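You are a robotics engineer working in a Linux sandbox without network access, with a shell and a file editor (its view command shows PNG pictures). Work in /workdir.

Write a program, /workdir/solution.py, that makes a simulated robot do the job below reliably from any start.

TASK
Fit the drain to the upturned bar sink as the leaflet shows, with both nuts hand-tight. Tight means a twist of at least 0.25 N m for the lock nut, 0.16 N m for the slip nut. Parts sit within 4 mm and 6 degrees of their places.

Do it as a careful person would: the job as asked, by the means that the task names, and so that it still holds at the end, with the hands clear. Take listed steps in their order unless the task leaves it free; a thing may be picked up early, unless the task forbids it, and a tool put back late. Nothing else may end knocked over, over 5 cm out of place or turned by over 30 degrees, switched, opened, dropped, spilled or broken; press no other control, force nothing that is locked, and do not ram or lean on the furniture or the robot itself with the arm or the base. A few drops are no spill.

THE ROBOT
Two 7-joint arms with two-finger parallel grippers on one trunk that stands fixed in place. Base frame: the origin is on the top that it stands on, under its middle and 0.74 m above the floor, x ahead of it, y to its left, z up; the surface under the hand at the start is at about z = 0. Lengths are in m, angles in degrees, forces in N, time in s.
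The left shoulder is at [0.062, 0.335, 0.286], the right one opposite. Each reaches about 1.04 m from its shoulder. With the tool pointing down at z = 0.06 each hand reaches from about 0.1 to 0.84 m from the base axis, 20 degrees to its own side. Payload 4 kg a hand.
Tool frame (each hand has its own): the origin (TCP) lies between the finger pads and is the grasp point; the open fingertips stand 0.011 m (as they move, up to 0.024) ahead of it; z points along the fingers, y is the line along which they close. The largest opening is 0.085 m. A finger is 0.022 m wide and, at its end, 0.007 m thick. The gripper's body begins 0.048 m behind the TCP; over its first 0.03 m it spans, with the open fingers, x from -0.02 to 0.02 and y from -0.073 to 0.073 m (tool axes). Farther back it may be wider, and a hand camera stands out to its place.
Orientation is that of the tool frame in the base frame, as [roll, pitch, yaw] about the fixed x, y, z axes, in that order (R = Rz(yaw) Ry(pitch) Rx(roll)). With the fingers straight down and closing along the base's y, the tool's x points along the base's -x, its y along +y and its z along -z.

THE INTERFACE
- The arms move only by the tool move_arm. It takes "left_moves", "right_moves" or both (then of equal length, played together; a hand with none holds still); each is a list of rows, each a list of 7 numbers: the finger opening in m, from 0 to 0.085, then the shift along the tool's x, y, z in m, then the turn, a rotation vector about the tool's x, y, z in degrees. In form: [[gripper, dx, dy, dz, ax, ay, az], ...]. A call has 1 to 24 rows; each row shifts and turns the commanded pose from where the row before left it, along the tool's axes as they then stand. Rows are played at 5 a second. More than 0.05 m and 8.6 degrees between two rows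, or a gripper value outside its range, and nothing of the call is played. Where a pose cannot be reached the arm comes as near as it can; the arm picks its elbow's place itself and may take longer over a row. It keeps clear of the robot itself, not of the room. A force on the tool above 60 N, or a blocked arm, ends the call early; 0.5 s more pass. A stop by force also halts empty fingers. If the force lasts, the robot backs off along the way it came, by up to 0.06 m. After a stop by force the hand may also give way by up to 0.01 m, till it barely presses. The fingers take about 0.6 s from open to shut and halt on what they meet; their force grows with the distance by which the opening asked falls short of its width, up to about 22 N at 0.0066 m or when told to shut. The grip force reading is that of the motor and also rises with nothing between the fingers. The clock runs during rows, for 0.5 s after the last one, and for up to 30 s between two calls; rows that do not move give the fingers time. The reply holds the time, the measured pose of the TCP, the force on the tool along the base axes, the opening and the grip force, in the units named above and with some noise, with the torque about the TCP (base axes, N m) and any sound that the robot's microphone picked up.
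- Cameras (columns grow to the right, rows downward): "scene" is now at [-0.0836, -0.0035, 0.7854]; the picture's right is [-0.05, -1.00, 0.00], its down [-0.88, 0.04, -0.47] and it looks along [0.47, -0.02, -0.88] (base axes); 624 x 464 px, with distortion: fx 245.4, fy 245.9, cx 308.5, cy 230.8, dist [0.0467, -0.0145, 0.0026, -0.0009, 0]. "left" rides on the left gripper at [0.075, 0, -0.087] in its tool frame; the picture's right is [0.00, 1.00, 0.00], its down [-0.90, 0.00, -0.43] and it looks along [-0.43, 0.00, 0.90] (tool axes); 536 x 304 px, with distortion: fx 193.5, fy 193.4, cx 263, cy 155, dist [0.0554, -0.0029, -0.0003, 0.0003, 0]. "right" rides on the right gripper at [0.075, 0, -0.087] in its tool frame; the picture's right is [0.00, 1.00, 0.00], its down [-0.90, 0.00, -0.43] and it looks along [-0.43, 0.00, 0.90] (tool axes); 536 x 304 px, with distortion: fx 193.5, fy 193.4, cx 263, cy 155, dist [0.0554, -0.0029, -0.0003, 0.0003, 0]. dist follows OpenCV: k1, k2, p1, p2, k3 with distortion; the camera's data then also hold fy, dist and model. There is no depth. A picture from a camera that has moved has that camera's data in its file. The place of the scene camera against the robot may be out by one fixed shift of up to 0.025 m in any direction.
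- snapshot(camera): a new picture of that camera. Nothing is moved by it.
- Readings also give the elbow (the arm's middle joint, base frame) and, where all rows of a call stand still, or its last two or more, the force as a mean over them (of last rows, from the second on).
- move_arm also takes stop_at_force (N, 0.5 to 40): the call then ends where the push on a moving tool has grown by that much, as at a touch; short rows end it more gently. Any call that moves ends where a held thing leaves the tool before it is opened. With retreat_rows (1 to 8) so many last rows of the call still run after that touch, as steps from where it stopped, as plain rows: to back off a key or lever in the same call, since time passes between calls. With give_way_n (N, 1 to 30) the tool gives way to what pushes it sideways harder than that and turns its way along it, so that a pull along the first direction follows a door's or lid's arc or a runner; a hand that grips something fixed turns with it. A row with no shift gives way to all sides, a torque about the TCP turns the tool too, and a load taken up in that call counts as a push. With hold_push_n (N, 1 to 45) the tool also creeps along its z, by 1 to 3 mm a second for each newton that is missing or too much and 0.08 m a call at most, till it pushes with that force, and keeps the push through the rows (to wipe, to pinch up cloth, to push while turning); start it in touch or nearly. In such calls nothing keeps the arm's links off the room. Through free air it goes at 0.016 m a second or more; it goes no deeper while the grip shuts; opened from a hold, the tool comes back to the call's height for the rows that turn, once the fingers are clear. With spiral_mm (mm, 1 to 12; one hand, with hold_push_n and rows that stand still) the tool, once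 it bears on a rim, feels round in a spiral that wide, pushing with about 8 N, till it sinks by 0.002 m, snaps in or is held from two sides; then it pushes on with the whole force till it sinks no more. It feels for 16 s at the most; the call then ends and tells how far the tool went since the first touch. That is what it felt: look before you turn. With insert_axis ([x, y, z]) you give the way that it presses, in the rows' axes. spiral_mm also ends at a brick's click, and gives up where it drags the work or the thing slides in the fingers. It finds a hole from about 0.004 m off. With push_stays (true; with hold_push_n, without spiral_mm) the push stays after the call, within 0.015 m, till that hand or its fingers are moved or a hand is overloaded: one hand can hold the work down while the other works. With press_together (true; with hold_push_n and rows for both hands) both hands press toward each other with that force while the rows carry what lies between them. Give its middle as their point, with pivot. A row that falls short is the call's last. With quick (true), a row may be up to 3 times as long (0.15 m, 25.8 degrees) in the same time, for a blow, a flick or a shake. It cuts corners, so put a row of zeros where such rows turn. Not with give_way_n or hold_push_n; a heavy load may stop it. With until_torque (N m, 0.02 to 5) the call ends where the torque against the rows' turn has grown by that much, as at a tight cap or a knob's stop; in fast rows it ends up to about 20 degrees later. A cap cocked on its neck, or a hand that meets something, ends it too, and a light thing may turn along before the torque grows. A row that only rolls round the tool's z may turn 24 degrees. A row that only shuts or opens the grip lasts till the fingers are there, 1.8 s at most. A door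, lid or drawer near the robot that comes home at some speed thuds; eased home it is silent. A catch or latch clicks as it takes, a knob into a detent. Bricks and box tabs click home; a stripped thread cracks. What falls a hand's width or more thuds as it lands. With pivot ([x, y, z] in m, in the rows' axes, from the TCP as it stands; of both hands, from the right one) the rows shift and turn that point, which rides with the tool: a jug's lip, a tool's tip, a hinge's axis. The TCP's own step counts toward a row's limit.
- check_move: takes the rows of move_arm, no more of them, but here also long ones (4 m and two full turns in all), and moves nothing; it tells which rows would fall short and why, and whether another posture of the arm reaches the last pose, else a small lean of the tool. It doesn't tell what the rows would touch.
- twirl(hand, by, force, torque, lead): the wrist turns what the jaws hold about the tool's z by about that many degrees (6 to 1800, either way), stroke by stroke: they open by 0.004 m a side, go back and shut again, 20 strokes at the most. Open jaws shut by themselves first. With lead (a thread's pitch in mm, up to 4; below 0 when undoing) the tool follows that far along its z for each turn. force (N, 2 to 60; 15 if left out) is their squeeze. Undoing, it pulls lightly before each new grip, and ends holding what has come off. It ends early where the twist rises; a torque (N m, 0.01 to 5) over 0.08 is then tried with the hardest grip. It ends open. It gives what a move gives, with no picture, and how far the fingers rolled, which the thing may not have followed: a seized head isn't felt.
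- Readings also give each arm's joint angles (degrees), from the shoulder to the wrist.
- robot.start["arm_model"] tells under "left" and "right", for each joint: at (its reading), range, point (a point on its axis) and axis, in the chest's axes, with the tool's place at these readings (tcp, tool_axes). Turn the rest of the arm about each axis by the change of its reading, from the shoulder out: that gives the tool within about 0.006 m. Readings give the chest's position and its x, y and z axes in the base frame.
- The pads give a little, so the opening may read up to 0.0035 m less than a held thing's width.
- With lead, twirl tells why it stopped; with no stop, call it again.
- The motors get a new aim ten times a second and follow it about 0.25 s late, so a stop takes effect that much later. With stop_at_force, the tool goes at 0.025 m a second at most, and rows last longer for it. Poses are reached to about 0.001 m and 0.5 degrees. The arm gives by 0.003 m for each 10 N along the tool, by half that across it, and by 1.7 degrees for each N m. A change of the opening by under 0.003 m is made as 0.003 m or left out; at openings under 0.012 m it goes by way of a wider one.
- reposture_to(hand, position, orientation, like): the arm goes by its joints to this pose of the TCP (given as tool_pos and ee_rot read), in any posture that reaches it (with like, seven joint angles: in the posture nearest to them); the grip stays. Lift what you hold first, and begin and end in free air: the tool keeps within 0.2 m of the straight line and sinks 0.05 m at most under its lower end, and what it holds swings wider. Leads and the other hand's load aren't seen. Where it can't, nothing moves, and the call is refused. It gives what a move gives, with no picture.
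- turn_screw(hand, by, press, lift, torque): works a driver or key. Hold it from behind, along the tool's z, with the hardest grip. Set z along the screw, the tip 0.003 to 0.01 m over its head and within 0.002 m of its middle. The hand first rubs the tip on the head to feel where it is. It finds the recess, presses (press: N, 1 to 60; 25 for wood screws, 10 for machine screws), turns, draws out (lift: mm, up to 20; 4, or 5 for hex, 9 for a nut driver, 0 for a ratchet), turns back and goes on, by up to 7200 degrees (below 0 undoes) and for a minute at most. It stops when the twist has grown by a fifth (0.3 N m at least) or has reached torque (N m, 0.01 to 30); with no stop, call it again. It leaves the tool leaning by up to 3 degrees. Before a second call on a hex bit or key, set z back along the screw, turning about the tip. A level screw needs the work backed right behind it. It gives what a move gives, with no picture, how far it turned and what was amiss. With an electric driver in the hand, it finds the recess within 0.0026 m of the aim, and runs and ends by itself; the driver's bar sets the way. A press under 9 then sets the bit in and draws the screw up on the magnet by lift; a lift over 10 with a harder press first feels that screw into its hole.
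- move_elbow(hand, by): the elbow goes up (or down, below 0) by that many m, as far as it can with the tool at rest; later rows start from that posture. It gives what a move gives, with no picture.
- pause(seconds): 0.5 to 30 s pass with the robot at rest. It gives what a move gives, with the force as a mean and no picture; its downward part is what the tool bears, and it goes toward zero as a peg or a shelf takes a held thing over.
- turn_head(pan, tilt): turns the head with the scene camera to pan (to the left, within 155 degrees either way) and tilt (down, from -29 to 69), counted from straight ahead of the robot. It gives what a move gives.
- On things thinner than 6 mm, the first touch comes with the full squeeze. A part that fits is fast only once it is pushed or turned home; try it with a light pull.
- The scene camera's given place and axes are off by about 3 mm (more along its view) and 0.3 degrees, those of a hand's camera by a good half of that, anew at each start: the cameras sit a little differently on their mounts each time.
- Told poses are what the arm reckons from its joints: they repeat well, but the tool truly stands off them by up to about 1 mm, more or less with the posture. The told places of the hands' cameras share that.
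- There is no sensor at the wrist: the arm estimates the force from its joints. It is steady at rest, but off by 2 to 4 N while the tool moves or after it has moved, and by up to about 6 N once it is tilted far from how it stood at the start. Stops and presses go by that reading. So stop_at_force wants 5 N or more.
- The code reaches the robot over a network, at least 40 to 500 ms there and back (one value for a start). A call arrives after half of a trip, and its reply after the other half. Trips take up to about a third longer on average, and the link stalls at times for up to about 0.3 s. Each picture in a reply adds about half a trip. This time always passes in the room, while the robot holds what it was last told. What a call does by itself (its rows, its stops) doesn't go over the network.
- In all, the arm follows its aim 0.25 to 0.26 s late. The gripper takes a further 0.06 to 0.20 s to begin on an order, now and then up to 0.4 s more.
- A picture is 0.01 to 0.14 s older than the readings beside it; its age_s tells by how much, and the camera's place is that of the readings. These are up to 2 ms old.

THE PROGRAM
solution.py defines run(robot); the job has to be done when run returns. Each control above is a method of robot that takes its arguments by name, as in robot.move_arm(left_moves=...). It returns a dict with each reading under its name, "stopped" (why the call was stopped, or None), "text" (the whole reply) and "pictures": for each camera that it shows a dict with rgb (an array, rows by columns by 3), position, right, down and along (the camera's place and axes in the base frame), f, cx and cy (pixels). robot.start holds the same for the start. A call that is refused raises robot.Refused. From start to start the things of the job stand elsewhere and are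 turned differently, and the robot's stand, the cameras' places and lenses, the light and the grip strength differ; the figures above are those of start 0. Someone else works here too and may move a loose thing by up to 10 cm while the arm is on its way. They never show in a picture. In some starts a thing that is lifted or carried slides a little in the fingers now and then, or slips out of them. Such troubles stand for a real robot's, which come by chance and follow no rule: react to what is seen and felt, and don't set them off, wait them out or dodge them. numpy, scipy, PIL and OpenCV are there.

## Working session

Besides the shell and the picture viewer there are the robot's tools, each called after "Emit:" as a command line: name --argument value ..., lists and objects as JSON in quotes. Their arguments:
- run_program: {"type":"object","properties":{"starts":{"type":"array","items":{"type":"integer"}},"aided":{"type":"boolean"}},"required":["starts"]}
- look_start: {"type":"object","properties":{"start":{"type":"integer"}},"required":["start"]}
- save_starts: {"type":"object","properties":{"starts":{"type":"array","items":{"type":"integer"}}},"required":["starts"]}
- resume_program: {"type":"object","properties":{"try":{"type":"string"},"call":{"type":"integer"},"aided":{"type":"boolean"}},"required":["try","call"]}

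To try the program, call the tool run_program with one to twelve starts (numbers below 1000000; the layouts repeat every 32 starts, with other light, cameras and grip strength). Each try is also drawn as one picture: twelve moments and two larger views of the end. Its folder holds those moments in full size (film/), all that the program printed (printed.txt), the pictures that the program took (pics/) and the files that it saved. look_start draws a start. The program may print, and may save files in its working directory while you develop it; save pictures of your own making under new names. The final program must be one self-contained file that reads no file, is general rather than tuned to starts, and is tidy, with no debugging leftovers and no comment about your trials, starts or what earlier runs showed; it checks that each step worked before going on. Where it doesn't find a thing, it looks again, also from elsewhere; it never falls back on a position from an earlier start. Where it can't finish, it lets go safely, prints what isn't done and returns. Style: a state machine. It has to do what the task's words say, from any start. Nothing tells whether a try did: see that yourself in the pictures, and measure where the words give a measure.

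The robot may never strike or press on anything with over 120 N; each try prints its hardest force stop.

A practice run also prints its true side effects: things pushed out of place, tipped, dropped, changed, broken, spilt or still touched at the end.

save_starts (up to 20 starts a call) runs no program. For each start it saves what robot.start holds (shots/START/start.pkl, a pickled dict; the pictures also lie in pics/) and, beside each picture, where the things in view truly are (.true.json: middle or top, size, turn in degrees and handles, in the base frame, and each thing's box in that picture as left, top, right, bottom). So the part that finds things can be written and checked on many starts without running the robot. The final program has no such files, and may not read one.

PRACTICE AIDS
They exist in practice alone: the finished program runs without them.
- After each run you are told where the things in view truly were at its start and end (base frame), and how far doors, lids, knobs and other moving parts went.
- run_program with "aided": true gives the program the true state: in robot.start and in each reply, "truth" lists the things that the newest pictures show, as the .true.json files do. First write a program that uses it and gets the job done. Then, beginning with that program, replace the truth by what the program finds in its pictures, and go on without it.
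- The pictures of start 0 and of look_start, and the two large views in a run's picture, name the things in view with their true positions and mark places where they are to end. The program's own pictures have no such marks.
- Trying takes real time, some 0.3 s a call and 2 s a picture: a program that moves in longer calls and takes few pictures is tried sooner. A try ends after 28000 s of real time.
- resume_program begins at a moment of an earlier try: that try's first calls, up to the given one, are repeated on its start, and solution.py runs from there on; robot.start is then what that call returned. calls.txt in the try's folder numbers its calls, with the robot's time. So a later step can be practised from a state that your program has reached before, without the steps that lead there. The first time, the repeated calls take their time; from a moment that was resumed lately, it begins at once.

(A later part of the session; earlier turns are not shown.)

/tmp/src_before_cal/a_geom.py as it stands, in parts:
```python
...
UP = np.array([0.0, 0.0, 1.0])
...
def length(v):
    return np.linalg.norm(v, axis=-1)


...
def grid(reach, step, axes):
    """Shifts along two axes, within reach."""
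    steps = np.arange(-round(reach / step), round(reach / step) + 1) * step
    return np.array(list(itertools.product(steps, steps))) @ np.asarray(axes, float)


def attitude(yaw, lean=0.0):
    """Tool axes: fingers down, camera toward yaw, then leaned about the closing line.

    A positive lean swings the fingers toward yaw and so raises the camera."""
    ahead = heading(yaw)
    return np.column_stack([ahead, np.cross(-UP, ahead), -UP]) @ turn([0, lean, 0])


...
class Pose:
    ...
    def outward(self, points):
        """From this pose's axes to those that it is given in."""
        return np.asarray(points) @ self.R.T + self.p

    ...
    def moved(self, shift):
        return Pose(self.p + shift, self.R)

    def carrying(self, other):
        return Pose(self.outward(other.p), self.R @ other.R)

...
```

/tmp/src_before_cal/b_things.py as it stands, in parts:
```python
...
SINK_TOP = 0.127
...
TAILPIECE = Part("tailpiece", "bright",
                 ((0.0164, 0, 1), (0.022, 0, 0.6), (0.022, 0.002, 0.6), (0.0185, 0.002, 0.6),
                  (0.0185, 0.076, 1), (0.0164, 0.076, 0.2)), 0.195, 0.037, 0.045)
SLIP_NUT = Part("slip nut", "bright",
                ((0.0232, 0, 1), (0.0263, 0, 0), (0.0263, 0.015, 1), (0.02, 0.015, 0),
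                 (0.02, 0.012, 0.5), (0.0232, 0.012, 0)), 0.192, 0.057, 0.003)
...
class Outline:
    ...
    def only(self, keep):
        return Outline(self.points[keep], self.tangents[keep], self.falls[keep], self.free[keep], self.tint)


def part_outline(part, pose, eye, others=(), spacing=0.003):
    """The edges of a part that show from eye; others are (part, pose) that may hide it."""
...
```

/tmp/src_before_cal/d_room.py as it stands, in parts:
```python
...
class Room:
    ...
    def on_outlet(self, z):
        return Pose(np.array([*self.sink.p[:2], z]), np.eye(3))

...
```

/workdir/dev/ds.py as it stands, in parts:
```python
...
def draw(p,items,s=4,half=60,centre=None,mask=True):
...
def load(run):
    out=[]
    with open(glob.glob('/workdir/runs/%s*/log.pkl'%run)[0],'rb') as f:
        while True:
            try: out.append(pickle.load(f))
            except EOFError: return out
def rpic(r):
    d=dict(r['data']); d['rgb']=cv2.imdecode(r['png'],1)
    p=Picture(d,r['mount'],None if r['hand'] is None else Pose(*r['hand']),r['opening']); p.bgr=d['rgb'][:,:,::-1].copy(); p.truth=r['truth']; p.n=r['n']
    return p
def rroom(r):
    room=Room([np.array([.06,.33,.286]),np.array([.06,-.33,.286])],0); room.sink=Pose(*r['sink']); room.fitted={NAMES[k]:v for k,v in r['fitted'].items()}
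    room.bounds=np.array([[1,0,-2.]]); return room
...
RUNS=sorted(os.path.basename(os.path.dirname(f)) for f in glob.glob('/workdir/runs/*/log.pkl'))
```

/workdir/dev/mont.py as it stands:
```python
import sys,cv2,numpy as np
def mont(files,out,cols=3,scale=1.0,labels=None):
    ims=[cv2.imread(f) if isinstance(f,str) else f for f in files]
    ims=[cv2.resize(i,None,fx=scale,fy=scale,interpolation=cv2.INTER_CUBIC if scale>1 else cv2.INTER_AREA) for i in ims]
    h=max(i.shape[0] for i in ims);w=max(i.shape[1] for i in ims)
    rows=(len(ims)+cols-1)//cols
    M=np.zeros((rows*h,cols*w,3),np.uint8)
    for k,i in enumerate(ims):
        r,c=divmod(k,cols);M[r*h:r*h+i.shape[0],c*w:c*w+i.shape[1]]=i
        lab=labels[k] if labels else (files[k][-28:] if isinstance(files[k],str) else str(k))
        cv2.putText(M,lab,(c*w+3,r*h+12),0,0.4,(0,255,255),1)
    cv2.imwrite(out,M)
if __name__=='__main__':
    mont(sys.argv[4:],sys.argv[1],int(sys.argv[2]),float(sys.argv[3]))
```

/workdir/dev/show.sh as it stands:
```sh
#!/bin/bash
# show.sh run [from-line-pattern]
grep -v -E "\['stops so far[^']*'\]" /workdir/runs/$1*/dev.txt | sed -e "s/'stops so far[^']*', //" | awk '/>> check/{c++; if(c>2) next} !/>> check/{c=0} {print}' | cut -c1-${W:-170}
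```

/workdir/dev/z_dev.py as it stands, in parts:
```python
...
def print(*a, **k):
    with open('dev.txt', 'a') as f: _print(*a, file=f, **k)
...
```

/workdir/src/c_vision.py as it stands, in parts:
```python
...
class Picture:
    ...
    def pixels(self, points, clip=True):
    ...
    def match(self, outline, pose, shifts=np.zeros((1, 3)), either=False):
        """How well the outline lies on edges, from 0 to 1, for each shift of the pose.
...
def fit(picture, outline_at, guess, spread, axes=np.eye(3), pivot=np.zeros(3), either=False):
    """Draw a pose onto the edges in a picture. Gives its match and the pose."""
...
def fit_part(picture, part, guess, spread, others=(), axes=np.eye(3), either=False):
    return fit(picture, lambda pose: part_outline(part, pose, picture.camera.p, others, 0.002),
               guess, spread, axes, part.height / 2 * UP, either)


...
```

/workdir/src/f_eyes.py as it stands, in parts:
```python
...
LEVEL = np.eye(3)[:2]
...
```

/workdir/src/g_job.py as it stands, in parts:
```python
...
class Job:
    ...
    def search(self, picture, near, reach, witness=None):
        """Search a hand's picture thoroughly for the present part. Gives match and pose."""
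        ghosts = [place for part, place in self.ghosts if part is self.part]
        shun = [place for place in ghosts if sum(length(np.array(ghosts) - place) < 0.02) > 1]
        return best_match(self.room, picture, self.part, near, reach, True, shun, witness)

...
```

```bash
cd /workdir && cat > dev/t.py <<'EOF'
import glob,re,numpy as np
def v(s): return np.array(eval(s))
for f in sorted(glob.glob('/workdir/runs/04[689]*/dev.txt')+glob.glob('/workdir/runs/053*/dev.txt')+glob.glob('/workdir/runs/085*/dev.txt')):
    st=None; done=False
    for l in open(f):
        m=re.match(r'== (\w+) \[(.*)\]',l)
        if m: st=m.groups()
        if st!=('place','slip nut') or done: continue
        m=re.search(r'fit_held.* err (\[.*?\])',l)
        if m: he=v(m.group(1))
        m=re.search(r'locate_sink True.* err (\[.*?\])',l)
        if m: se=v(m.group(1))
        m=re.search(r'lean (-?\d+)',l)
        if m: lean=m.group(1)
        m=re.search(r'feel_toward (\w+) left (\[.*?\]).*foot (.*)',l)
        if m:
            left=v(m.group(2)); o=se-he[:2]-left[:2]; done=True
            print(f[14:25],lean,'vision',np.round(se-he[:2],1),'track',-left[:2],'r %.1f'%np.linalg.norm(o),m.group(3))
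EOF
python dev/t.py
```

```text
046_start26 -8 vision [ 1.4 -0.3] track [0.6 0.3] r 2.0 0.2586
046_start28 -8 vision [0.3 0.1] track [0.3 0.2] r 0.7 0.2551
046_start29 -16 vision [1.5 0.6] track [-0.   0.1] r 1.7 0.2547
046_start32 -0 vision [ 0.1 -1.8] track [0.4 0.1] r 1.8 0.2041
046_start36 8 vision [ 1.2 -0.3] track [ 0.7 -0.7] r 2.1 0.2064
046_start37 -16 vision [ 0.2 -0.5] track [ 1.3 -0.4] r 1.7 0.2102
048_start33 0 vision [-0.1 -0.2] track [-0.6 -0.5] r 1.0 0.2049
048_start34 8 vision [ 0.1 -0.6] track [ 0.3 -0.1] r 0.8 0.2072
048_start40 -0 vision [ 0. -1.] track [ 0.2 -0.3] r 1.3 0.2050
048_start43 -0 vision [ 0.1 -1.7] track [-0.5 -0.7] r 2.4 0.2053
048_start45 16 vision [-0.2 -0.5] track [-0.1 -0.2] r 0.8 0.2094
048_start47 -8 vision [ 1.2 -1. ] track [ 0.5 -0.4] r 2.2 0.2568
049_start35 0 vision [0.8 0.6] track [ 0.6 -0.9] r 1.4 0.2042
049_start38 -8 vision [0.3 0.4] track [-0.9 -0.7] r 0.7 0.2065
049_start39 -16 vision [-1.5 -0.9] track [-1.  -0.3] r 2.8 0.2111
049_start41 0 vision [-0.2 -0.1] track [0.  0.9] r 0.8 0.2046
049_start42 -8 vision [1.5 0.5] track [0.4 0.5] r 2.1 0.2069
049_start44 -16 vision [ 0.3 -0.8] track [-0.4  0.5] r 0.3 0.2096
049_start46 -8 vision [-0.2 -0.4] track [ 0.6 -0.6] r 1.1 0.2067
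049_start48 -16 vision [1.6 1.5] track [-0.2  0.1] r 2.1 0.2094
049_start49 -16 vision [-0.9  0. ] track [0.  0.1] r 0.9 0.2100
049_start52 0 vision [1.6 0.1] track [ 0.3 -0.5] r 1.9 0.2037
049_start56 0 vision [-0.2  0.1] track [0.6 0. ] r 0.4 0.1988
049_start63 0 vision [0.1 0.1] track [ 0.7 -0.1] r 0.8 0.2047
053_start50 40 vision [-1.   0.2] track [0.1 0.8] r 1.3 0.1985
053_start51 40 vision [ 0.5 -0.6] track [0.4 1.5] r 1.3 0.1987
053_start53 40 vision [0.4 0.4] track [-1.6 -0.8] r 1.3 0.1987
053_start54 40 vision [0.4 0.1] track [-0.3 -0.2] r 0.1 0.1980
053_start55 40 vision [-1.   0.1] track [-0. -1.] r 1.3 0.1985
053_start57 40 vision [-0.3  0.9] track [0. 0.] r 0.9 0.2579
053_start58 40 vision [-0.2  0.4] track [-0.  -1.8] r 1.4 0.1983
053_start59 40 vision [-0.9 -0.4] track [-1. -1.] r 2.4 0.1991
053_start60 40 vision [2.5 0.9] track [-0.5  0.4] r 2.4 0.1988
053_start61 40 vision [ 1.6 -1.2] track [1.  0.5] r 2.7 0.1991
053_start62 40 vision [-1.2 -1.4] track [-0.2 -1. ] r 2.8 0.1983
053_start64 40 vision [0.5 0. ] track [-1.   0.6] r 0.8 0.1990
085_start65 40 vision [ 0.1 -0.7] track [ 0.5 -0.3] r 1.2 0.1923
085_start66 40 vision [-0.1  0. ] track [ 0.4 -1. ] r 1.0 0.1915
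085_start67 40 vision [-0.4  1.7] track [0.9 0.2] r 2.0 0.1917
085_start68 40 vision [-0.5 -1. ] track [-0.3 -0.3] r 1.5 0.1915
085_start69 40 vision [1.8 0.4] track [0.2 0.4] r 2.2 0.1920
085_start70 40 vision [-0.4  1.6] track [-0.3 -1.2] r 0.8 0.1921
085_start71 40 vision [ 0.6 -0.2] track [ 0.2 -0.5] r 1.1 0.1925
085_start72 40 vision [0.6 1. ] track [0.6 0.6] r 2.0 0.1918
085_start73 40 vision [ 2.  -2.5] track [-0.3  1. ] r 2.3 0.2525
085_start74 40 vision [-1.9  1.4] track [0.3 1.1] r 3.0 0.2584
085_start75 40 vision [-1.2  0. ] track [0.2 0. ] r 1.0 0.1919
085_start76 40 vision [ 0.3 -0.5] track [ 0.4 -0.3] r 1.1 0.2441
```

```bash
cd /workdir/dev && cat > t.py <<'EOF'
from ds import *
ims=[]
for run,ns in (('085_start73',(398,402)),('085_start74',(327,331)),('085_start76',(313,316))):
  L=load(run)
  for n in ns:
    r=[r for r in L if r['n']==n][0]
    p=rpic(r); room=rroom(r); held=p.hand.carrying(Pose(*r['held']))
    o=part_outline(SLIP_NUT,held,p.camera.p,(),0.006); tp=room.on_outlet(TAILPIECE.seat)
    o2=part_outline(TAILPIECE,tp,p.camera.p,[(SLIP_NUT,held)],0.006)
    c=p.pixels(held.outward(0.01*UP))
    ims.append(np.vstack([draw(p,[(o,held),(o2,tp)],2.5,55,c,False),draw(p,[],2.5,55,c,False)]))
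cv2.imwrite('m.png',np.hstack(ims))
EOF
python t.py
```

```text
(no output)
```

View /workdir/dev/m.png

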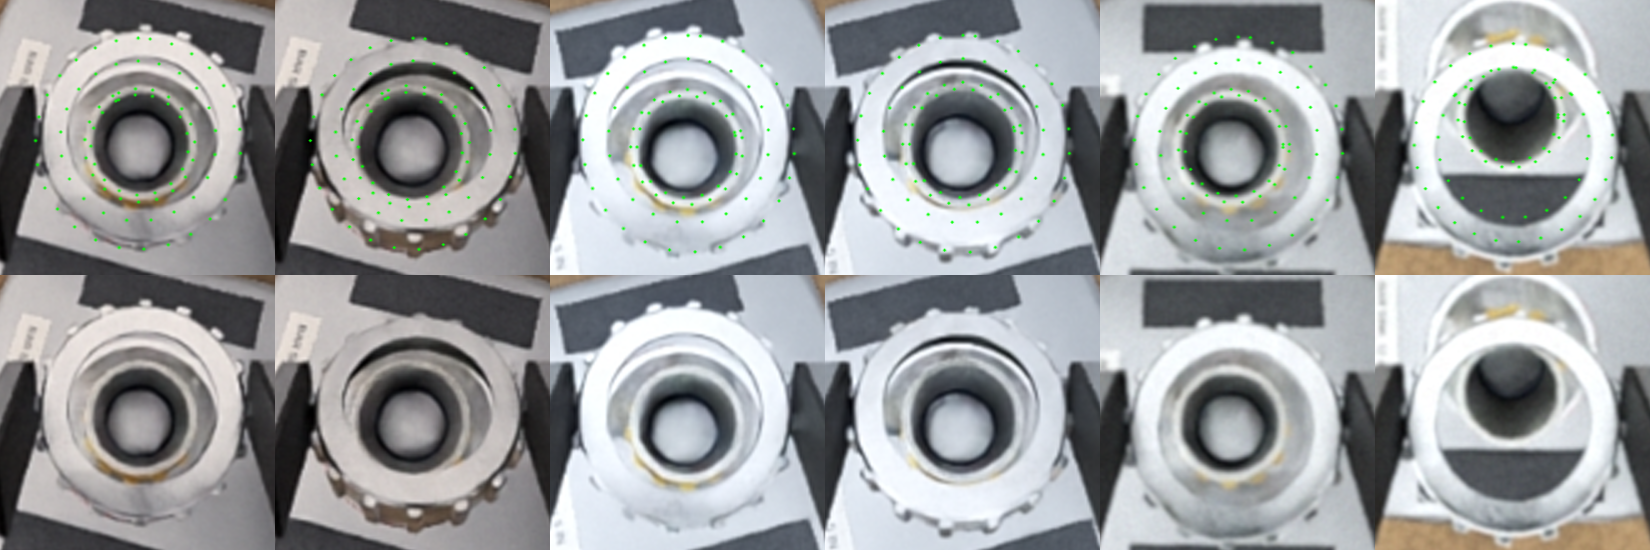

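```bash
cd /workdir/dev && cat > t.py <<'EOF'
from ds import *
def v(s): return np.array(eval(s))
for run in [x for x in RUNS if x[:3] in('046','048','049','053','085')]:
    L={r['n']:r for r in load(run)}; st=None
    for l in open('/workdir/runs/%s/dev.txt'%run):
        m=re.match(r'== (\w+) \[(.*)\]',l)
        if m: st=m.groups()
        if st!=('place','slip nut'): continue
        m=re.search(r'(\d+) locate_sink True (\[.*?\])',l)
        if m: n=int(m.group(1)); s=v(m.group(2))/1000
        m=re.search(r'feel_toward (\w+) left (\[.*?\]).*foot (.*)',l)
        if m:
            r=L[n]; p=rpic(r); room=rroom(r); room.sink=Pose(np.array([*s,SINK_TOP]),room.sink.R)
            held=p.hand.carrying(Pose(*r['held'])); seat=room.on_outlet(TAILPIECE.seat)
            top=0.076
            def outline(pose):
                o=part_outline(TAILPIECE,pose,p.camera.p,[(SLIP_NUT,held)],0.002)
                return o.only((o.points[:,2]>top-0.001)&(length(o.points[:,:2])<0.017))
            sh=grid(0.004,0.0005,LEVEL); me=p.match(outline(seat),seat,sh)
            mt,pose=fit(p,outline,seat.moved(sh[me.argmax()]),(0.003,0.003,0,0,0,0))
            d=(pose.p-seat.p)[:2]*1000; off=-d-v(m.group(2))[:2]
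            print(run,'%3d'%p.hand.lean,'%.2f'%mt,len(outline(pose).points),'tube-sink',np.round(d,1),'nut-tube %.1f'%length(off),'CATCH'*(float(m.group(3))>0.24))
            break
EOF
python t.py
```

```text
046_start26  -8 0.82 29 tube-sink [-1.2 -1.5] nut-tube 2.6 CATCH
046_start28  -8 0.84 28 tube-sink [-0.8  0. ] nut-tube 1.1 CATCH
046_start29 -16 0.86 23 tube-sink [-2.   1.1] nut-tube 2.2 CATCH
046_start32   0 0.97 20 tube-sink [ 1.1 -0.6] nut-tube 1.0 
046_start36   7 0.89 26 tube-sink [-0.8 -0.7] nut-tube 1.5 
046_start37 -15 0.97 22 tube-sink [-0.1  0.8] nut-tube 1.9 
048_start33   0 0.88 27 tube-sink [-0.   0.7] nut-tube 1.3 
048_start34   8 0.93 24 tube-sink [-0.1 -0.2] nut-tube 0.4 
048_start40   0 0.93 29 tube-sink [-0.7 -1.4] nut-tube 1.4 
048_start43   0 0.89 27 tube-sink [-0.1  0.1] nut-tube 0.9 
048_start45  16 0.95 34 tube-sink [-0.5  0.8] nut-tube 1.0 
048_start47 -11 0.66 26 tube-sink [0.1 1.2] nut-tube 1.6 CATCH
049_start35   0 0.81 28 tube-sink [0.8 0.7] nut-tube 1.6 
049_start38  -8 0.69 28 tube-sink [-0.4 -1.3] nut-tube 0.8 
049_start39 -16 0.98 24 tube-sink [-0.7  0.5] nut-tube 0.9 
049_start41   0 0.92 20 tube-sink [-0.6 -0.6] nut-tube 1.6 
049_start42  -7 0.76 29 tube-sink [0.2 0.2] nut-tube 0.3 
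049_start44 -16 0.98 22 tube-sink [-1.8  0.6] nut-tube 1.4 
049_start46  -7 0.78 30 tube-sink [ 0.2 -0.6] nut-tube 0.4 
049_start48 -16 0.98 23 tube-sink [0.3 0.4] nut-tube 0.6 
049_start49 -15 0.98 24 tube-sink [ 0.3 -0.2] nut-tube 0.4 
049_start52   0 0.96 22 tube-sink [0.6 0.6] nut-tube 1.1 
049_start56   0 0.63 28 tube-sink [-1.  0.] nut-tube 1.6 
049_start63   0 0.95 26 tube-sink [-0.2  0.1] nut-tube 0.9 
053_start50  40 0.98 52 tube-sink [ 0.9 -0.3] nut-tube 1.4 
053_start51  39 0.98 52 tube-sink [ 0.9 -0.5] nut-tube 2.1 
053_start53  39 0.98 52 tube-sink [-0.1  0.2] nut-tube 1.8 
053_start54  40 0.99 52 tube-sink [-0.1  0. ] nut-tube 0.3 
053_start55  40 0.98 52 tube-sink [-0.1  0.5] nut-tube 1.5 
053_start57  40 0.99 52 tube-sink [-1.2 -0.4] nut-tube 1.3 CATCH
053_start58  39 0.99 52 tube-sink [-0.6 -0.6] nut-tube 1.3 
053_start59  40 0.99 52 tube-sink [-0.2 -1.5] nut-tube 0.9 
053_start60  40 0.99 52 tube-sink [-0.4  0.7] nut-tube 0.3 
053_start61  39 0.99 52 tube-sink [ 0.1 -0.9] nut-tube 1.7 
053_start62  40 0.98 52 tube-sink [ 0.7 -0.9] nut-tube 0.9 
053_start64  40 0.97 52 tube-sink [-0.7  0.8] nut-tube 0.3 
085_start65  40 0.99 52 tube-sink [-0.9 -0.2] nut-tube 1.4 
085_start66  40 0.98 52 tube-sink [-1.1 -0.7] nut-tube 1.5 
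085_start67  40 0.98 52 tube-sink [-0.2  0.1] nut-tube 1.1 
085_start68  40 0.99 52 tube-sink [-0.4  0.5] nut-tube 0.8 
085_start69  39 0.99 52 tube-sink [1.1 0.6] nut-tube 0.9 
085_start70  40 0.98 52 tube-sink [-0.1  0.3] nut-tube 1.5 
085_start71  39 0.99 52 tube-sink [ 0.3 -1. ] nut-tube 0.5 
085_start72  40 0.98 52 tube-sink [ 0.9 -0. ] nut-tube 0.7 
085_start73  40 0.99 52 tube-sink [-0.  -0.6] nut-tube 1.6 CATCH
085_start74  40 0.98 52 tube-sink [ 0.1 -0.9] nut-tube 2.0 CATCH
085_start75  39 0.99 52 tube-sink [0.3 0.9] nut-tube 0.9 
085_start76  24 0.98 52 tube-sink [-0.7 -1. ] nut-tube 1.3 CATCH
```

```bash
cd /workdir && for s in 73 74; do W=150 dev/show.sh 085_start$s | awk '/pick \[slip/{f=1} f{print} /feel_toward True left.*foot/{if(f)exit}'; done
```

```text
== pick [slip nut] call 361 t=734
    364 left travel [0.23 0.33 0.38] yaw 0 lean 0 q [31, -22, 18, 109, 6, 92, -15]
    373 right travel [0.274 0.075 0.083] yaw 120 lean 40 q [40, 40, 5, 118, -72, 46, 147]
    374 again 0.95 at [247.8, 123.7, -0.0] tilt 0 err [0.8, -1.3, -0.5] (true tilt 0)
    377 right feel_toward False left [-0.3, -0.0, -0.3] F [0.3, 0.2, 0.5]
    380 again 0.97 at [248.3, 123.4, -2.5] tilt 2 err [1.1, -1.4, -3.1] (true tilt 0)
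    381 right grasp opening 0.0580 force 38.4 held [-11.3, 0.0, 24.1] slant 40
== place [slip nut] call 383 t=773
    389 left travel [-0.117  0.153  0.38 ] yaw -135 lean 0 q [112, -9, -18, 100, -3, 88, 5]
     >> check  m and 0.0 degrees; no clear posture reaches the last pose from here; it does with the tool turned by [-11.0, -8.0, -7.0] degrees about 
     >> check  m and 0.0 degrees; no clear posture reaches the last pose from here; it does with the tool turned by [-11.0, -8.0, -7.0] degrees about 
    397 right travel [ 0.285 -0.232  0.322] yaw -30 lean 40 q [77, -10, 2, 127, 40, 79, -119]
    398 fit_held kept at [291.4, -235.3, 295.7] tilt 0 err [-0.6, 0.7, 0.2] (true tilt 0)
    398 locate_sink True [291.4, -235.8] yaw 135.0 err [1.4, -1.8]
     >> 400 move_arm ['stopped in row 12 (right hand): the force on the tool changed by as much as was asked; the commanded pose now ']
    400 right feel_toward True left [0.3, -1.0, -64.5] F [-0.6, 1.3, 0.9] foot 0.2525
== pick [slip nut] call 303 t=550
    310 right travel [ 0.431 -0.331  0.083] yaw -60 lean 40 q [40, 36, 11, 130, 69, 36, -156]
    311 again 0.93 at [458.8, -379.7, -0.0] tilt 0 err [-1.2, 0.3, -0.5] (true tilt 0)
    314 right feel_toward False left [-1.4, -0.5, -0.7] F [-2.2, -1.6, -1.3]
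    317 again 0.92 at [458.7, -379.5, -0.0] tilt 0 err [-1.3, 0.5, -0.5] (true tilt 0)
    318 right grasp opening 0.0575 force 32.1 held [-10.8, 0.0, 23.5] slant 40
== place [slip nut] call 320 t=572
    326 right travel [ 0.307 -0.087  0.321] yaw 75 lean 40 q [21, -11, 6, 128, -46, 50, 87]
    327 fit_held kept at [308.0, -80.7, 296.4] tilt 0 err [0.0, -0.7, -0.1] (true tilt 0)
    327 locate_sink True [308.1, -80.3] yaw 90.1 err [-1.9, 0.7]
     >> 329 move_arm ['stopped in row 10 (right hand): the force on the tool changed by as much as was asked; the commanded pose now ']
    329 right feel_toward True left [-0.3, -1.1, -70.4] F [1.4, 1.0, 1.2] foot 0.2584
```

```bash
cd /workdir/dev && cat > t.py <<'EOF'
from ds import *
def v(s): return np.array(eval(s))
ims=[]
for run in [x for x in RUNS if x[:3] in('053','085')]:
    L={r['n']:r for r in load(run)}; st=None
    for l in open('/workdir/runs/%s/dev.txt'%run):
        m=re.match(r'== (\w+) \[(.*)\]',l)
        if m: st=m.groups(); n=None
        if st!=('place','slip nut'): continue
        m=re.search(r'(\d+) locate_sink True (\[.*?\])',l)
        if m and n is None: n=int(m.group(1)); s=v(m.group(2))/1000
        m=re.search(r'feel_toward (\w+) left (\[.*?\]).*foot (.*)',l)
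        if m:
            r=L[n]; p=rpic(r); room=rroom(r); room.sink=Pose(np.array([*s,SINK_TOP]),room.sink.R)
            held=p.hand.carrying(Pose(*r['held'])); seat=room.on_outlet(TAILPIECE.seat); ax=attitude(p.hand.yaw)
            def outline(pose):
                o=part_outline(TAILPIECE,pose,p.camera.p,[(SLIP_NUT,held)],0.002)
                return o.only((o.points[:,2]>0.075)&(length(o.points[:,:2])<0.017))
            sh=grid(0.004,0.0005,LEVEL); me=p.match(outline(seat),seat,sh)
            mt,pose=fit(p,outline,seat.moved(sh[me.argmax()]),(0.003,0.003,0,0,0,0))
            d=(pose.p-seat.p)@ax*1000
            mn,nut=fit_part(p,SLIP_NUT,held,(0.0015,0.0015,0,0,0,0),(),ax,True)
            e=(nut.p-held.p)@ax*1000
            print(run,'%.2f'%mn,'tube-sink',np.round(d[:2],1),'nut-held',np.round(e[:2],1),'nut-tube',np.round(e-d,1)[:2],'CATCH'*(float(m.group(3))>0.24))
            break
EOF
python t.py
```

```text
053_start50 0.78 tube-sink [ 0. -1.] nut-held [-0.3  0.1] nut-tube [-0.3  1.1] 
053_start51 0.85 tube-sink [ 0.3 -1. ] nut-held [-0.2 -1. ] nut-tube [-0.4 -0. ] 
053_start53 0.74 tube-sink [-0.1 -0.2] nut-held [ 0.  -0.1] nut-tube [0.1 0.1] 
053_start54 0.81 tube-sink [0.  0.1] nut-held [0.3 0.7] nut-tube [0.3 0.6] 
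053_start55 0.83 tube-sink [ 0.5 -0.3] nut-held [-0.2 -1. ] nut-tube [-0.6 -0.8] 
053_start57 0.83 tube-sink [0.7 1.1] nut-held [-0.2  0.6] nut-tube [-1.  -0.5] CATCH
053_start58 0.84 tube-sink [-0.6 -0.6] nut-held [-0.1 -1. ] nut-tube [ 0.5 -0.5] 
053_start59 0.82 tube-sink [-0.2  1.5] nut-held [-1.4  0.8] nut-tube [-1.1 -0.7] 
053_start60 0.77 tube-sink [-0.4 -0.7] nut-held [ 0.9 -0.6] nut-tube [1.4 0.1] 
053_start61 0.81 tube-sink [ 0.8 -0.3] nut-held [0.6 0.1] nut-tube [-0.2  0.3] 
053_start62 0.63 tube-sink [-0.6  0.9] nut-held [-0.9 -0.7] nut-tube [-0.3 -1.6] 
053_start64 0.76 tube-sink [-0.7 -0.8] nut-held [ 0.  -0.7] nut-tube [0.7 0. ] 
085_start65 0.72 tube-sink [-0.1  0.9] nut-held [0.7 0.7] nut-tube [ 0.7 -0.3] 
085_start66 0.75 tube-sink [0.4 1.3] nut-held [0.2 0.8] nut-tube [-0.2 -0.4] 
085_start67 0.85 tube-sink [-0.  -0.2] nut-held [ 0.6 -1. ] nut-tube [ 0.7 -0.8] 
085_start68 0.83 tube-sink [-0.2  0.5] nut-held [ 0.1 -0.2] nut-tube [ 0.3 -0.8] 
085_start69 0.81 tube-sink [1.  0.6] nut-held [1.5 0.8] nut-tube [0.5 0.2] 
085_start70 0.74 tube-sink [-0.3  0.2] nut-held [-0.5  1.1] nut-tube [-0.2  0.9] 
085_start71 0.81 tube-sink [ 1.  -0.3] nut-held [ 0.7 -0.2] nut-tube [-0.3  0. ] 
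085_start72 0.82 tube-sink [0.4 0.8] nut-held [ 0.8 -0.1] nut-tube [ 0.4 -0.9] 
085_start73 0.78 tube-sink [0.3 0.5] nut-held [1.5 0.8] nut-tube [1.2 0.3] CATCH
085_start74 0.75 tube-sink [-0.8  0.3] nut-held [ 0.3 -1.1] nut-tube [ 1.1 -1.4] CATCH
085_start75 0.81 tube-sink [1.  0.1] nut-held [-0.3 -0.1] nut-tube [-1.2 -0.2] 
085_start76 0.50 tube-sink [-0.9 -0.3] nut-held [-0.8 -0.6] nut-tube [ 0.1 -0.3] CATCH
```

```bash
cd /workdir && wc -l src/* && cat src/g_job.py | sed -n 1,420p
```

```text
  129 src/a_geom.py
  216 src/b_things.py
  243 src/c_vision.py
  148 src/d_room.py
  355 src/e_arm.py
  268 src/f_eyes.py
  684 src/g_job.py
 2043 total
# ---------------------------------------------------------------------------- the job

YAWS = range(0, 360, 15)
LEANS = range(-48, 49, 8)
MOST_SLANT = 36             # of the hand to a part that it puts on
FLAT_LEAN = 55              # of the hand at a ring that lies flat
MOST_STEPS = 60             # states entered for one part before the job is given up
LOCK_TORQUE = 0.38
LONG_STROKE, SHORT_STROKE = (90, 0.3), (30, 0.4)    # swing, and the torque at which it ends early
STROKE_LEAN, STROKE_OPENING = 45, 0.072


def jaw_pose(base, yaw, lean, width, grip, rise=0.0022):
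    """The tool pose that closes on the axis of base with the fingertips grip above it.

    Leaning fingertips cross the axis no more than rise above their low corner."""
    R, side, slope = attitude(yaw, lean), (1 if lean >= 0 else -1), np.radians(abs(lean))
    inset = min(PAD_WIDTH / 2 * np.cos(slope), rise / max(np.tan(slope), 1e-6))
    corner = grip * UP - side * inset * heading(yaw)
    return base.carrying(Pose(corner - R @ [-side * PAD_WIDTH / 2, 0, fingertip(width)], R))


def views(target, distance, leans, yaws=YAWS):
    """Tool poses whose camera looks at the target from that distance."""
    attitudes = [attitude(yaw, lean) for lean in leans for yaw in yaws]
    return [Pose(target - R @ (CAMERA + distance * CAMERA_VIEW), R) for R in attitudes]


def differ(pose, other, shift, tilt):
    return length(pose.p - other.p) > shift or angle_between(pose.axis, other.axis) > tilt


def sidelong(part, slant):
    """Whether the slip nut is held so that the palm passes beside the tailpiece, not over it."""
    return (np.abs(slant - STROKE_LEAN) < 7) & (part is SLIP_NUT)


def awkward(part, slant):
    """Whether a part that is held at this slant has to be taken anew before it is put on."""
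    return (np.abs(slant) > MOST_SLANT) & (part not in RINGS) & ~sidelong(part, slant)


def ring_grasps(room, part, pose, footings):
    """Pinches of a ring's wall, and a cost for each.

    Where it lies on the ground, only the corners of steeply leaning fingers catch its edges."""
    frame, poses, costs = Pose(pose.p, tipped_to(pose.axis)), [], []
    for spoke, cost in zip(SPOKES, footings):
        wall, within = frame.outward(np.outer([WALL, WALL - 0.025], heading(spoke)))
        leans = LEANS if wall[2] - room.ground(within) > 0.012 else [FLAT_LEAN] + [0] * (part is GASKET)
        for side, lean in itertools.product((-90, 90), leans):
            poses.append(jaw_pose(Pose(wall, frame.R), spoke + side, lean, part.width, 0.0, 0.0008))
            costs.append(cost + 3 * (leans is not LEANS))
    return poses, np.array(costs)


def lip_grasps(pose):
    """Pinches of the upturned shell's lip, leaning so far that the wrist can turn it over."""
    frame = Pose(pose.p, tipped_to(-pose.axis))
    poses = [jaw_pose(Pose(frame.outward(WALL * heading(spoke)), frame.R), spoke + side, lean,
                      WALL_WIDTH, -0.007, 0.005)
             for spoke in SPOKES if abs(frame.R[2] @ heading(spoke)) < 0.2
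             for side in (-90, 90) for lean in (62, 52)]
    return poses, np.zeros(len(poses))


def round_grasps(part, pose):
    """Grasps across a part that stands, stands on its head or lies on its side, and their costs."""
    yaws, leans, grip = YAWS, LEANS, part.grip
    if upright(pose) or part is SHELL:
        base = Pose(pose.p, tipped_to(pose.axis))
    elif pose.axis[2] < -0.7:
        base = Pose(pose.outward(part.height * UP), tipped_to(-pose.axis))
        leans, grip = (60, 50, 30, 0), 0.03 if part is TAILPIECE else 0.002
    else:
        middle = pose.outward(part.height / 2 * UP)
        base = Pose(middle, np.eye(3))
        yaws, leans, grip = bearing(pose.axis) + np.array([0, 180]), range(-50, 61, 10), -0.012
    rise = 0.0008 if part is WASHER else 0.0022       # its spigot is short
    poses = [jaw_pose(base, yaw, lean, span(part, pose), grip, rise) for yaw in yaws for lean in leans]
    return poses, np.zeros(len(poses))


class Job:
    """The state machine. Each state is a method that gives the next state."""

    def __init__(self, robot):
        self.link = Link(robot)
        self.arms = [Arm(self.link, name) for name in HANDS]
        self.room = Room([arm.shoulder for arm in self.arms], robot.start["head pan, tilt"][0])
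        for arm, other in zip(self.arms, self.arms[::-1]):
            arm.room, arm.other = self.room, other
        self.arm = self.arms[0]     # the arm at work
        self.tight = set()
        self.missed = set()         # parts that a whole search did not turn up
        self.footings = None        # how well the present ring can be pinched at each of SPOKES
        self.witness = None         # the picture in which the present part was last seen
        self.attempts = []          # part and tool pose of each failed grasp and of each placing
        self.ghosts = []            # part and place of each sighting that a closer look belied

    @property
    def undone(self):
        return [part for part in PARTS
                if part not in (self.tight if part in TIGHT_SEAT else self.room.fitted)]

    @property
    def part(self):
        return self.undone[0]

    def run(self):
        state, steps = self.survey, Counter()
        while self.undone and state != self.finish and steps[self.part] < MOST_STEPS:
            steps[self.part] += 1
            try:
                state = state()
            except Setback as setback:
                print(f"Setback: {setback}.")
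                state = self.recover
        self.finish()

    # ---- choosing an arm and a pose

    def choose(self, poses, extra=lambda arm: 0.0, arms=None, margin=ROOMY, **context):
        """Take the arm that suits one of these poses best. Gives its best poses in order."""
        options = []
        for arm in arms or self.arms:
            cost = (arm.burden(poses, margin, alone=True, **context) + extra(arm)
                    + np.array([arm.aim.apart(pose)[1] for pose in poses]) / 300)
            order = [k for k in np.argsort(cost)[:8] if np.isfinite(cost[k])]
            if order:
                options.append((cost[order[0]] + 0.5 * (arm is not self.arm), arm, order))
        if not options:
            raise NoWay("neither hand can get to where it is needed")
        _, self.arm, order = min(options, key=rating)
        places = [poses[order[0]].p, poses[order[0]].outward(-WRIST * UP)]
        if not self.park(self.arm.other, places):       # the arm at work may bar its way
            self.park(self.arm)
            self.park(self.arm.other, places)
        return [poses[k] for k in order]

    def wariness(self, poses):
        """A cost for tool poses that are like those at which the present part was tried before."""
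        return np.array([sum(6 * np.all(np.less(pose.apart(tried), (0.03, 25)))
                             for part, tried in self.attempts if part is self.part) for pose in poses])

    def park(self, arm, places=()):
        """Take an arm away from the sink and the other arm's work at places. Tells if it went."""
        other = arm.other
        reaches = np.array([self.room.sink.p, other.aim.p, *places]) - other.shoulder
        bearings, spans = np.array(sorted((bearing(reach), length(reach[:2])) for reach in reaches)).T
        busy = np.vstack([other.shoulder + np.linspace(0, np.interp(a, bearings, spans) * heading(a), 6)
                          for a in [*bearings, *np.arange(bearings[0], bearings[-1], 15)]])[:, :2]

        def crowding(pose):
            wrist = pose.outward(-WRIST * UP)
            taken = np.vstack([np.linspace(arm.elbows(wrist), wrist, 4), pose.p])[:, :2]
            return excess(0.42 - length(taken[:, None] - busy).min(axis=1), 0.08).sum()

        poses = [arm.from_polar(around, out, 0.38, 0, 0)
                 for around in range(-135, 136, 15) for out in (0.17, 0.25, 0.33, 0.41)]
        cost = arm.burden(poses, ROOMY, alone=True) + [
            crowding(pose) + length(pose.p - arm.shoulder) + length(pose.p - arm.aim.p) for pose in poses]
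        if arm.aim.p[2] < 0.35 or crowding(arm.aim) > cost.min() + 0.3:
            try:
                arm.travel([poses[k] for k in np.argsort(cost)[:5]])
            except NoWay:
                return False
        return True

    def look(self, target, distance, leans=(25, 10, 0), arms=None, yaws=YAWS):
        """A picture of the target from a hand's camera, at that distance if there is room."""
        poses = [pose for more in (0, 0.07, 0.2) for pose in views(target, distance + more, leans, yaws)]
        costs = [self.room.behind_sink(target + circle(0.04, 0), eye).sum()
                 + 120 * (length(eye - target) - distance)
                 for eye in (pose.outward(CAMERA) for pose in poses)]
        goals = self.choose(poses, lambda arm: costs, arms, opening=WIDEST)
        if not self.arm.calibrated:
            self.calibrate()
        self.arm.travel(goals, opening=WIDEST)
        picture = self.arm.picture()
        self.room.note(picture)
        return picture

    def calibrate(self):
        """Look at the sink's pads from three sides, to learn how the hand's camera sits."""
        arm, room, pictures = self.arm, self.room, []
        outward = bearing(room.sink.p - arm.shoulder)
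        for side in (-80, 0, 80):
            poses = views(room.sink.p, max(0.24, room.stack_top() + 0.03), (25, 12, 0),
                          outward + side + np.array([0, -20, 20]))
            cost = arm.burden(poses, ROOMY, WIDEST)
            if np.isfinite(cost.min()):
                arm.travel([poses[k] for k in np.argsort(cost)[:3]], opening=WIDEST)
                pictures.append(arm.picture())
                room.note(pictures[-1])
        mount = mount_error(room, pictures)
        if mount is not None:
            arm.mount, arm.calibrated = mount, True

    def find_sink(self, picture, held=()):
        if not locate_sink(self.room, picture, held):
            raise Setback("the sink does not show under the hand")

    def scene_picture(self, pan=None):
        if pan is not None:
            self.link.call("turn_head", pan=float(np.clip(pan, -100, 100)), tilt=60.0)
            self.room.pan = self.link.readings["head pan, tilt"][0]
        return Picture(self.link.call("snapshot", camera="scene")["pictures"]["scene"], np.zeros(6))

    def note_waiting(self, picture):
        """Update where the later parts are, as far as a hand's picture shows them."""
        room = self.room
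        for part in self.undone[1:]:
            if part in room.fitted:
                continue
            known = room.loose.get(part)
            pose = known and sight(room, picture, part, known.p, 0.04)
            pose = pose or sight(room, picture, part, picture.camera.p, 0.45)
            if pose:
                room.loose[part], room.last_seen[part] = pose, pose.p
            elif known and picture.shows_table(known.outward(part.cloud)):
                del room.loose[part]
        room.note(picture)

    # ---- the states

    def survey(self):
        """Find the sink and the parts, with the arms out of the way."""
        pictures = itertools.chain((self.scene_picture(pan) for pan in (None, 0, -35, 35)),
                                   (arm.picture() for arm in self.arms))
        picture = next((p for p in pictures if locate_sink(self.room, p)), None)
        if picture is None:
            print("The sink is nowhere to be seen.")
            return self.finish
        self.room.note(picture)
        for arm in sorted(self.arms, key=lambda arm: length(arm.aim.p - arm.shoulder)):
            self.park(arm)
        pictures = (picture, self.scene_picture())
        self.room.note(pictures[1])
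        for part in PARTS:
            match, pose = max((best_match(self.room, picture, part) for picture in pictures),
                              key=rating)
            if match > FAR_MATCH:
                self.room.loose[part], self.room.last_seen[part] = pose, pose.p
        return self.find

    def leads(self, part):
        """Places at which to look for a part, the likely ones first."""
        room, shun = self.room, []
        near = room.last_seen.get(part, room.sink.p)
        if part in room.last_seen:
            yield near
            shun.append(near)
        for pan in (None, bearing(near), bearing(near) - 45, bearing(near) + 45):
            for arm in (self.arm, self.arm.other):
                self.park(arm, [near])
            pose = sight(room, self.scene_picture(pan), part, thorough=pan is not None, shun=shun)
            if pose:
                yield pose.p
                shun.append(pose.p)
        places = room.cells[6::14, 6::14].reshape(-1, 3)
        places = places[(room.inside(places) > 0.03) & (room.beside_sink(places) > 0)]
        yield from [room.sink.p, *places[np.argsort(length(places - near))]]

    def search(self, picture, near, reach, witness=None):
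        """Search a hand's picture thoroughly for the present part. Gives match and pose."""
        ghosts = [place for part, place in self.ghosts if part is self.part]
        shun = [place for place in ghosts if sum(length(np.array(ghosts) - place) < 0.02) > 1]
        return best_match(self.room, picture, self.part, near, reach, True, shun, witness)

    def spot(self, picture, near, reach):
        """Note the present part if it shows in a picture, and in a second one if there is doubt."""
        part, room = self.part, self.room
        match, pose = self.search(picture, near, reach)
        if match > CLOSE_MATCH and doubtful(pose):
            room.loose[part], witness = pose, picture
            try:
                picture = self.look(pose.p, 0.29, yaws=witness.hand.yaw + np.arange(60, 301, 15))
            finally:
                del room.loose[part]
            match, pose = self.search(picture, pose.p, 0.2, witness)
        if match < CLOSE_MATCH:
            return None
        self.note_found(picture, pose)
        self.note_waiting(picture)
        return pose

    def find(self):
        """Get a close look at the next part."""
        part, room = self.part, self.room
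        room.loose.pop(part, None)
        for lead in self.leads(part):
            over_sink = room.beside_sink(lead * [1, 1, 0]) < 0
            target = np.array([*lead[:2], min(lead[2], room.stack_top()) if over_sink else 0.0])
            with suppress(NoWay):
                picture = self.look(target, 0.29)
                if over_sink:
                    locate_sink(room, picture)
                if self.spot(picture, target, 0.22):
                    return self.fetch
        print(f"The {part.name} is nowhere to be seen.")
        if part in self.missed:
            return self.finish
        self.missed.add(part)
        self.ghosts.clear()
        return self.check

    def note_found(self, picture, pose):
        room = self.room
        room.loose = {part: at for part, at in room.loose.items() if length(at.p - pose.p) > 0.025}
        room.loose[self.part], room.last_seen[self.part] = pose, pose.p
        self.witness = picture
        if self.part in RINGS and picture.opening > 0.06:
            self.footings = footing(picture, pose)

    def look_again(self, picture, sure, enough):
        """The present part's pose from closer by, or None. A match under sure starts a search."""
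        part, before = self.part, self.room.loose[self.part]
        match, pose = fit_resting(self.room, picture, part, before)
        if match < sure:
            better, other = self.search(picture, before.p, 0.15, self.witness)
            if better > max(match + 0.05, CLOSE_MATCH):
                match, pose = better, other
        if match < enough:
            self.ghosts.append((part, before.p))
            return None
        self.note_found(picture, pose)
        return pose

    def hidden(self, hand):
        """Whether the sink hides the present part from the camera of a hand at this pose."""
        points = self.room.loose[self.part].outward(self.part.cloud[::5])
        return self.room.behind_sink(points, hand.outward(CAMERA)).mean() > 0.3

    def grasps(self, opening):
        """Choose an arm for the present part. Gives grasps after which it reaches the outlet."""
        part, pose = self.part, self.room.loose[self.part]
        poses, costs = (ring_grasps(self.room, part, pose, self.footings) if part in RINGS
                        else lip_grasps(pose) if pinched(part, pose) else round_grasps(part, pose))
        held = np.array([pose.axis @ grasp.R for grasp in poses])
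        slants = np.round(np.degrees(np.arctan2(held[:, 0], -held[:, 2])))
        costs += self.wariness(poses) + [10 * self.hidden(grasp) for grasp in poses]
        if upright(pose):
            usual = excess(np.abs(slants), 11 if part in RINGS + (WASHER,) else 18) + 6 * (part is SLIP_NUT)
            costs += np.where(sidelong(part, slants), slants / 16, usual) + 8 * awkward(part, slants)
        else:
            costs += excess(np.abs(slants) - 45, 15)
        above = self.room.on_outlet(self.room.stack_top() + 0.03)

        def extra(arm):
            def burden(poses):
                return arm.burden(poses, SNUG, opening, part, alone=True)

            onward = {slant: burden([jaw_pose(above, yaw, slant, part.width, part.grip)
                                     for yaw in YAWS]).min() for slant in set(slants)}
            return (costs + burden([backed(grasp, STANDOFF) for grasp in poses]) / 3
                    + [min(onward[slant], 30) * upright(pose) for slant in slants])

        return self.choose(poses, extra, margin=SNUG, opening=opening, without=part)

    def pick(self):
        """Take the present part, with one look from just behind the grasp and one from there."""
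        part, room = self.part, self.room
        pose = room.loose[part]
        opening = 0.032 if pinched(part, pose) else min(span(part, pose) + 0.022, WIDEST)
        goals = [backed(grasp, STANDOFF) for grasp in self.grasps(opening)]
        arm = self.arm
        if not arm.calibrated:
            self.calibrate()
        self.attempts.append((part, backed(goals[0], -STANDOFF)))
        goal = arm.travel(goals, lambda goal: [backed(goal, -STANDOFF)], opening=WIDEST)
        self.attempts[-1] = (part, backed(goal, -STANDOFF))
        picture = arm.picture()
        self.note_waiting(picture)
        seen = self.look_again(picture, 0.78 if upright(pose) else 0.9, CLOSE_MATCH)
        if seen is None:
            return self.find
        if differ(seen, pose, 0.006, 8):
            self.attempts.pop()
            return self.pick
        self.reach_round(seen, backed(goal, -STANDOFF).moved(seen.p - pose.p), opening)
        there = seen if self.hidden(arm.pose) else self.look_again(arm.picture(), 0.55, 0.4)
        if there is None or differ(there, seen, 0.005, 12):
            arm.go([goal], step=0.015)
            return self.pick if there else self.find
        arm.grasp(part, seen)
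        self.attempts.pop()
        del room.loose[part]
        on_drain = room.on_drain(part, seen)
        if not on_drain:
            arm.withdraw()
        elif arm.feel_toward(arm.aim.moved(max(room.stack_top() + 0.015 - seen.p[2], 0.01) * UP), 12):
            arm.release(opening)
            raise Setback(f"the {part.name} does not come off the drain")
        return self.set_aside if awkward(part, arm.slant) or (on_drain and part in PERCHED) else self.place

    def reach_round(self, pose, grasp, opening):
        """Feel the way to a grasp. At a ring the fingertips go on down, past it or to the ground."""
        arm, part = self.arm, self.part
        arm.jaws = opening
        arm.settle(backed(grasp, STANDOFF - 0.02))
        touched = arm.feel_toward(grasp, force=10)
        if touched and length(arm.pose.p - grasp.p) > 0.007:
            arm.go([backed(grasp, STANDOFF)], step=0.015)
            raise Setback(f"the fingers met something on the way to the {part.name}")
        if part in RINGS:
            if touched or arm.feel_toward(grasp.moved(-0.007 * pose.axis), force=7, step=0.002):
                arm.go([arm.aim.moved(-0.0028 * UP)])
        elif touched:
            arm.rise(0.002)
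        else:
            arm.settle(grasp)

    def set_aside(self):
        """Put the part down to take it anew; see meanwhile to what it was to rest on."""
        self.put_down()
        return self.check if self.part in PERCHED else self.find

    def put_down(self):
        """Put the held part on a clear spot of the table, as nearly upright as the hand can."""
```

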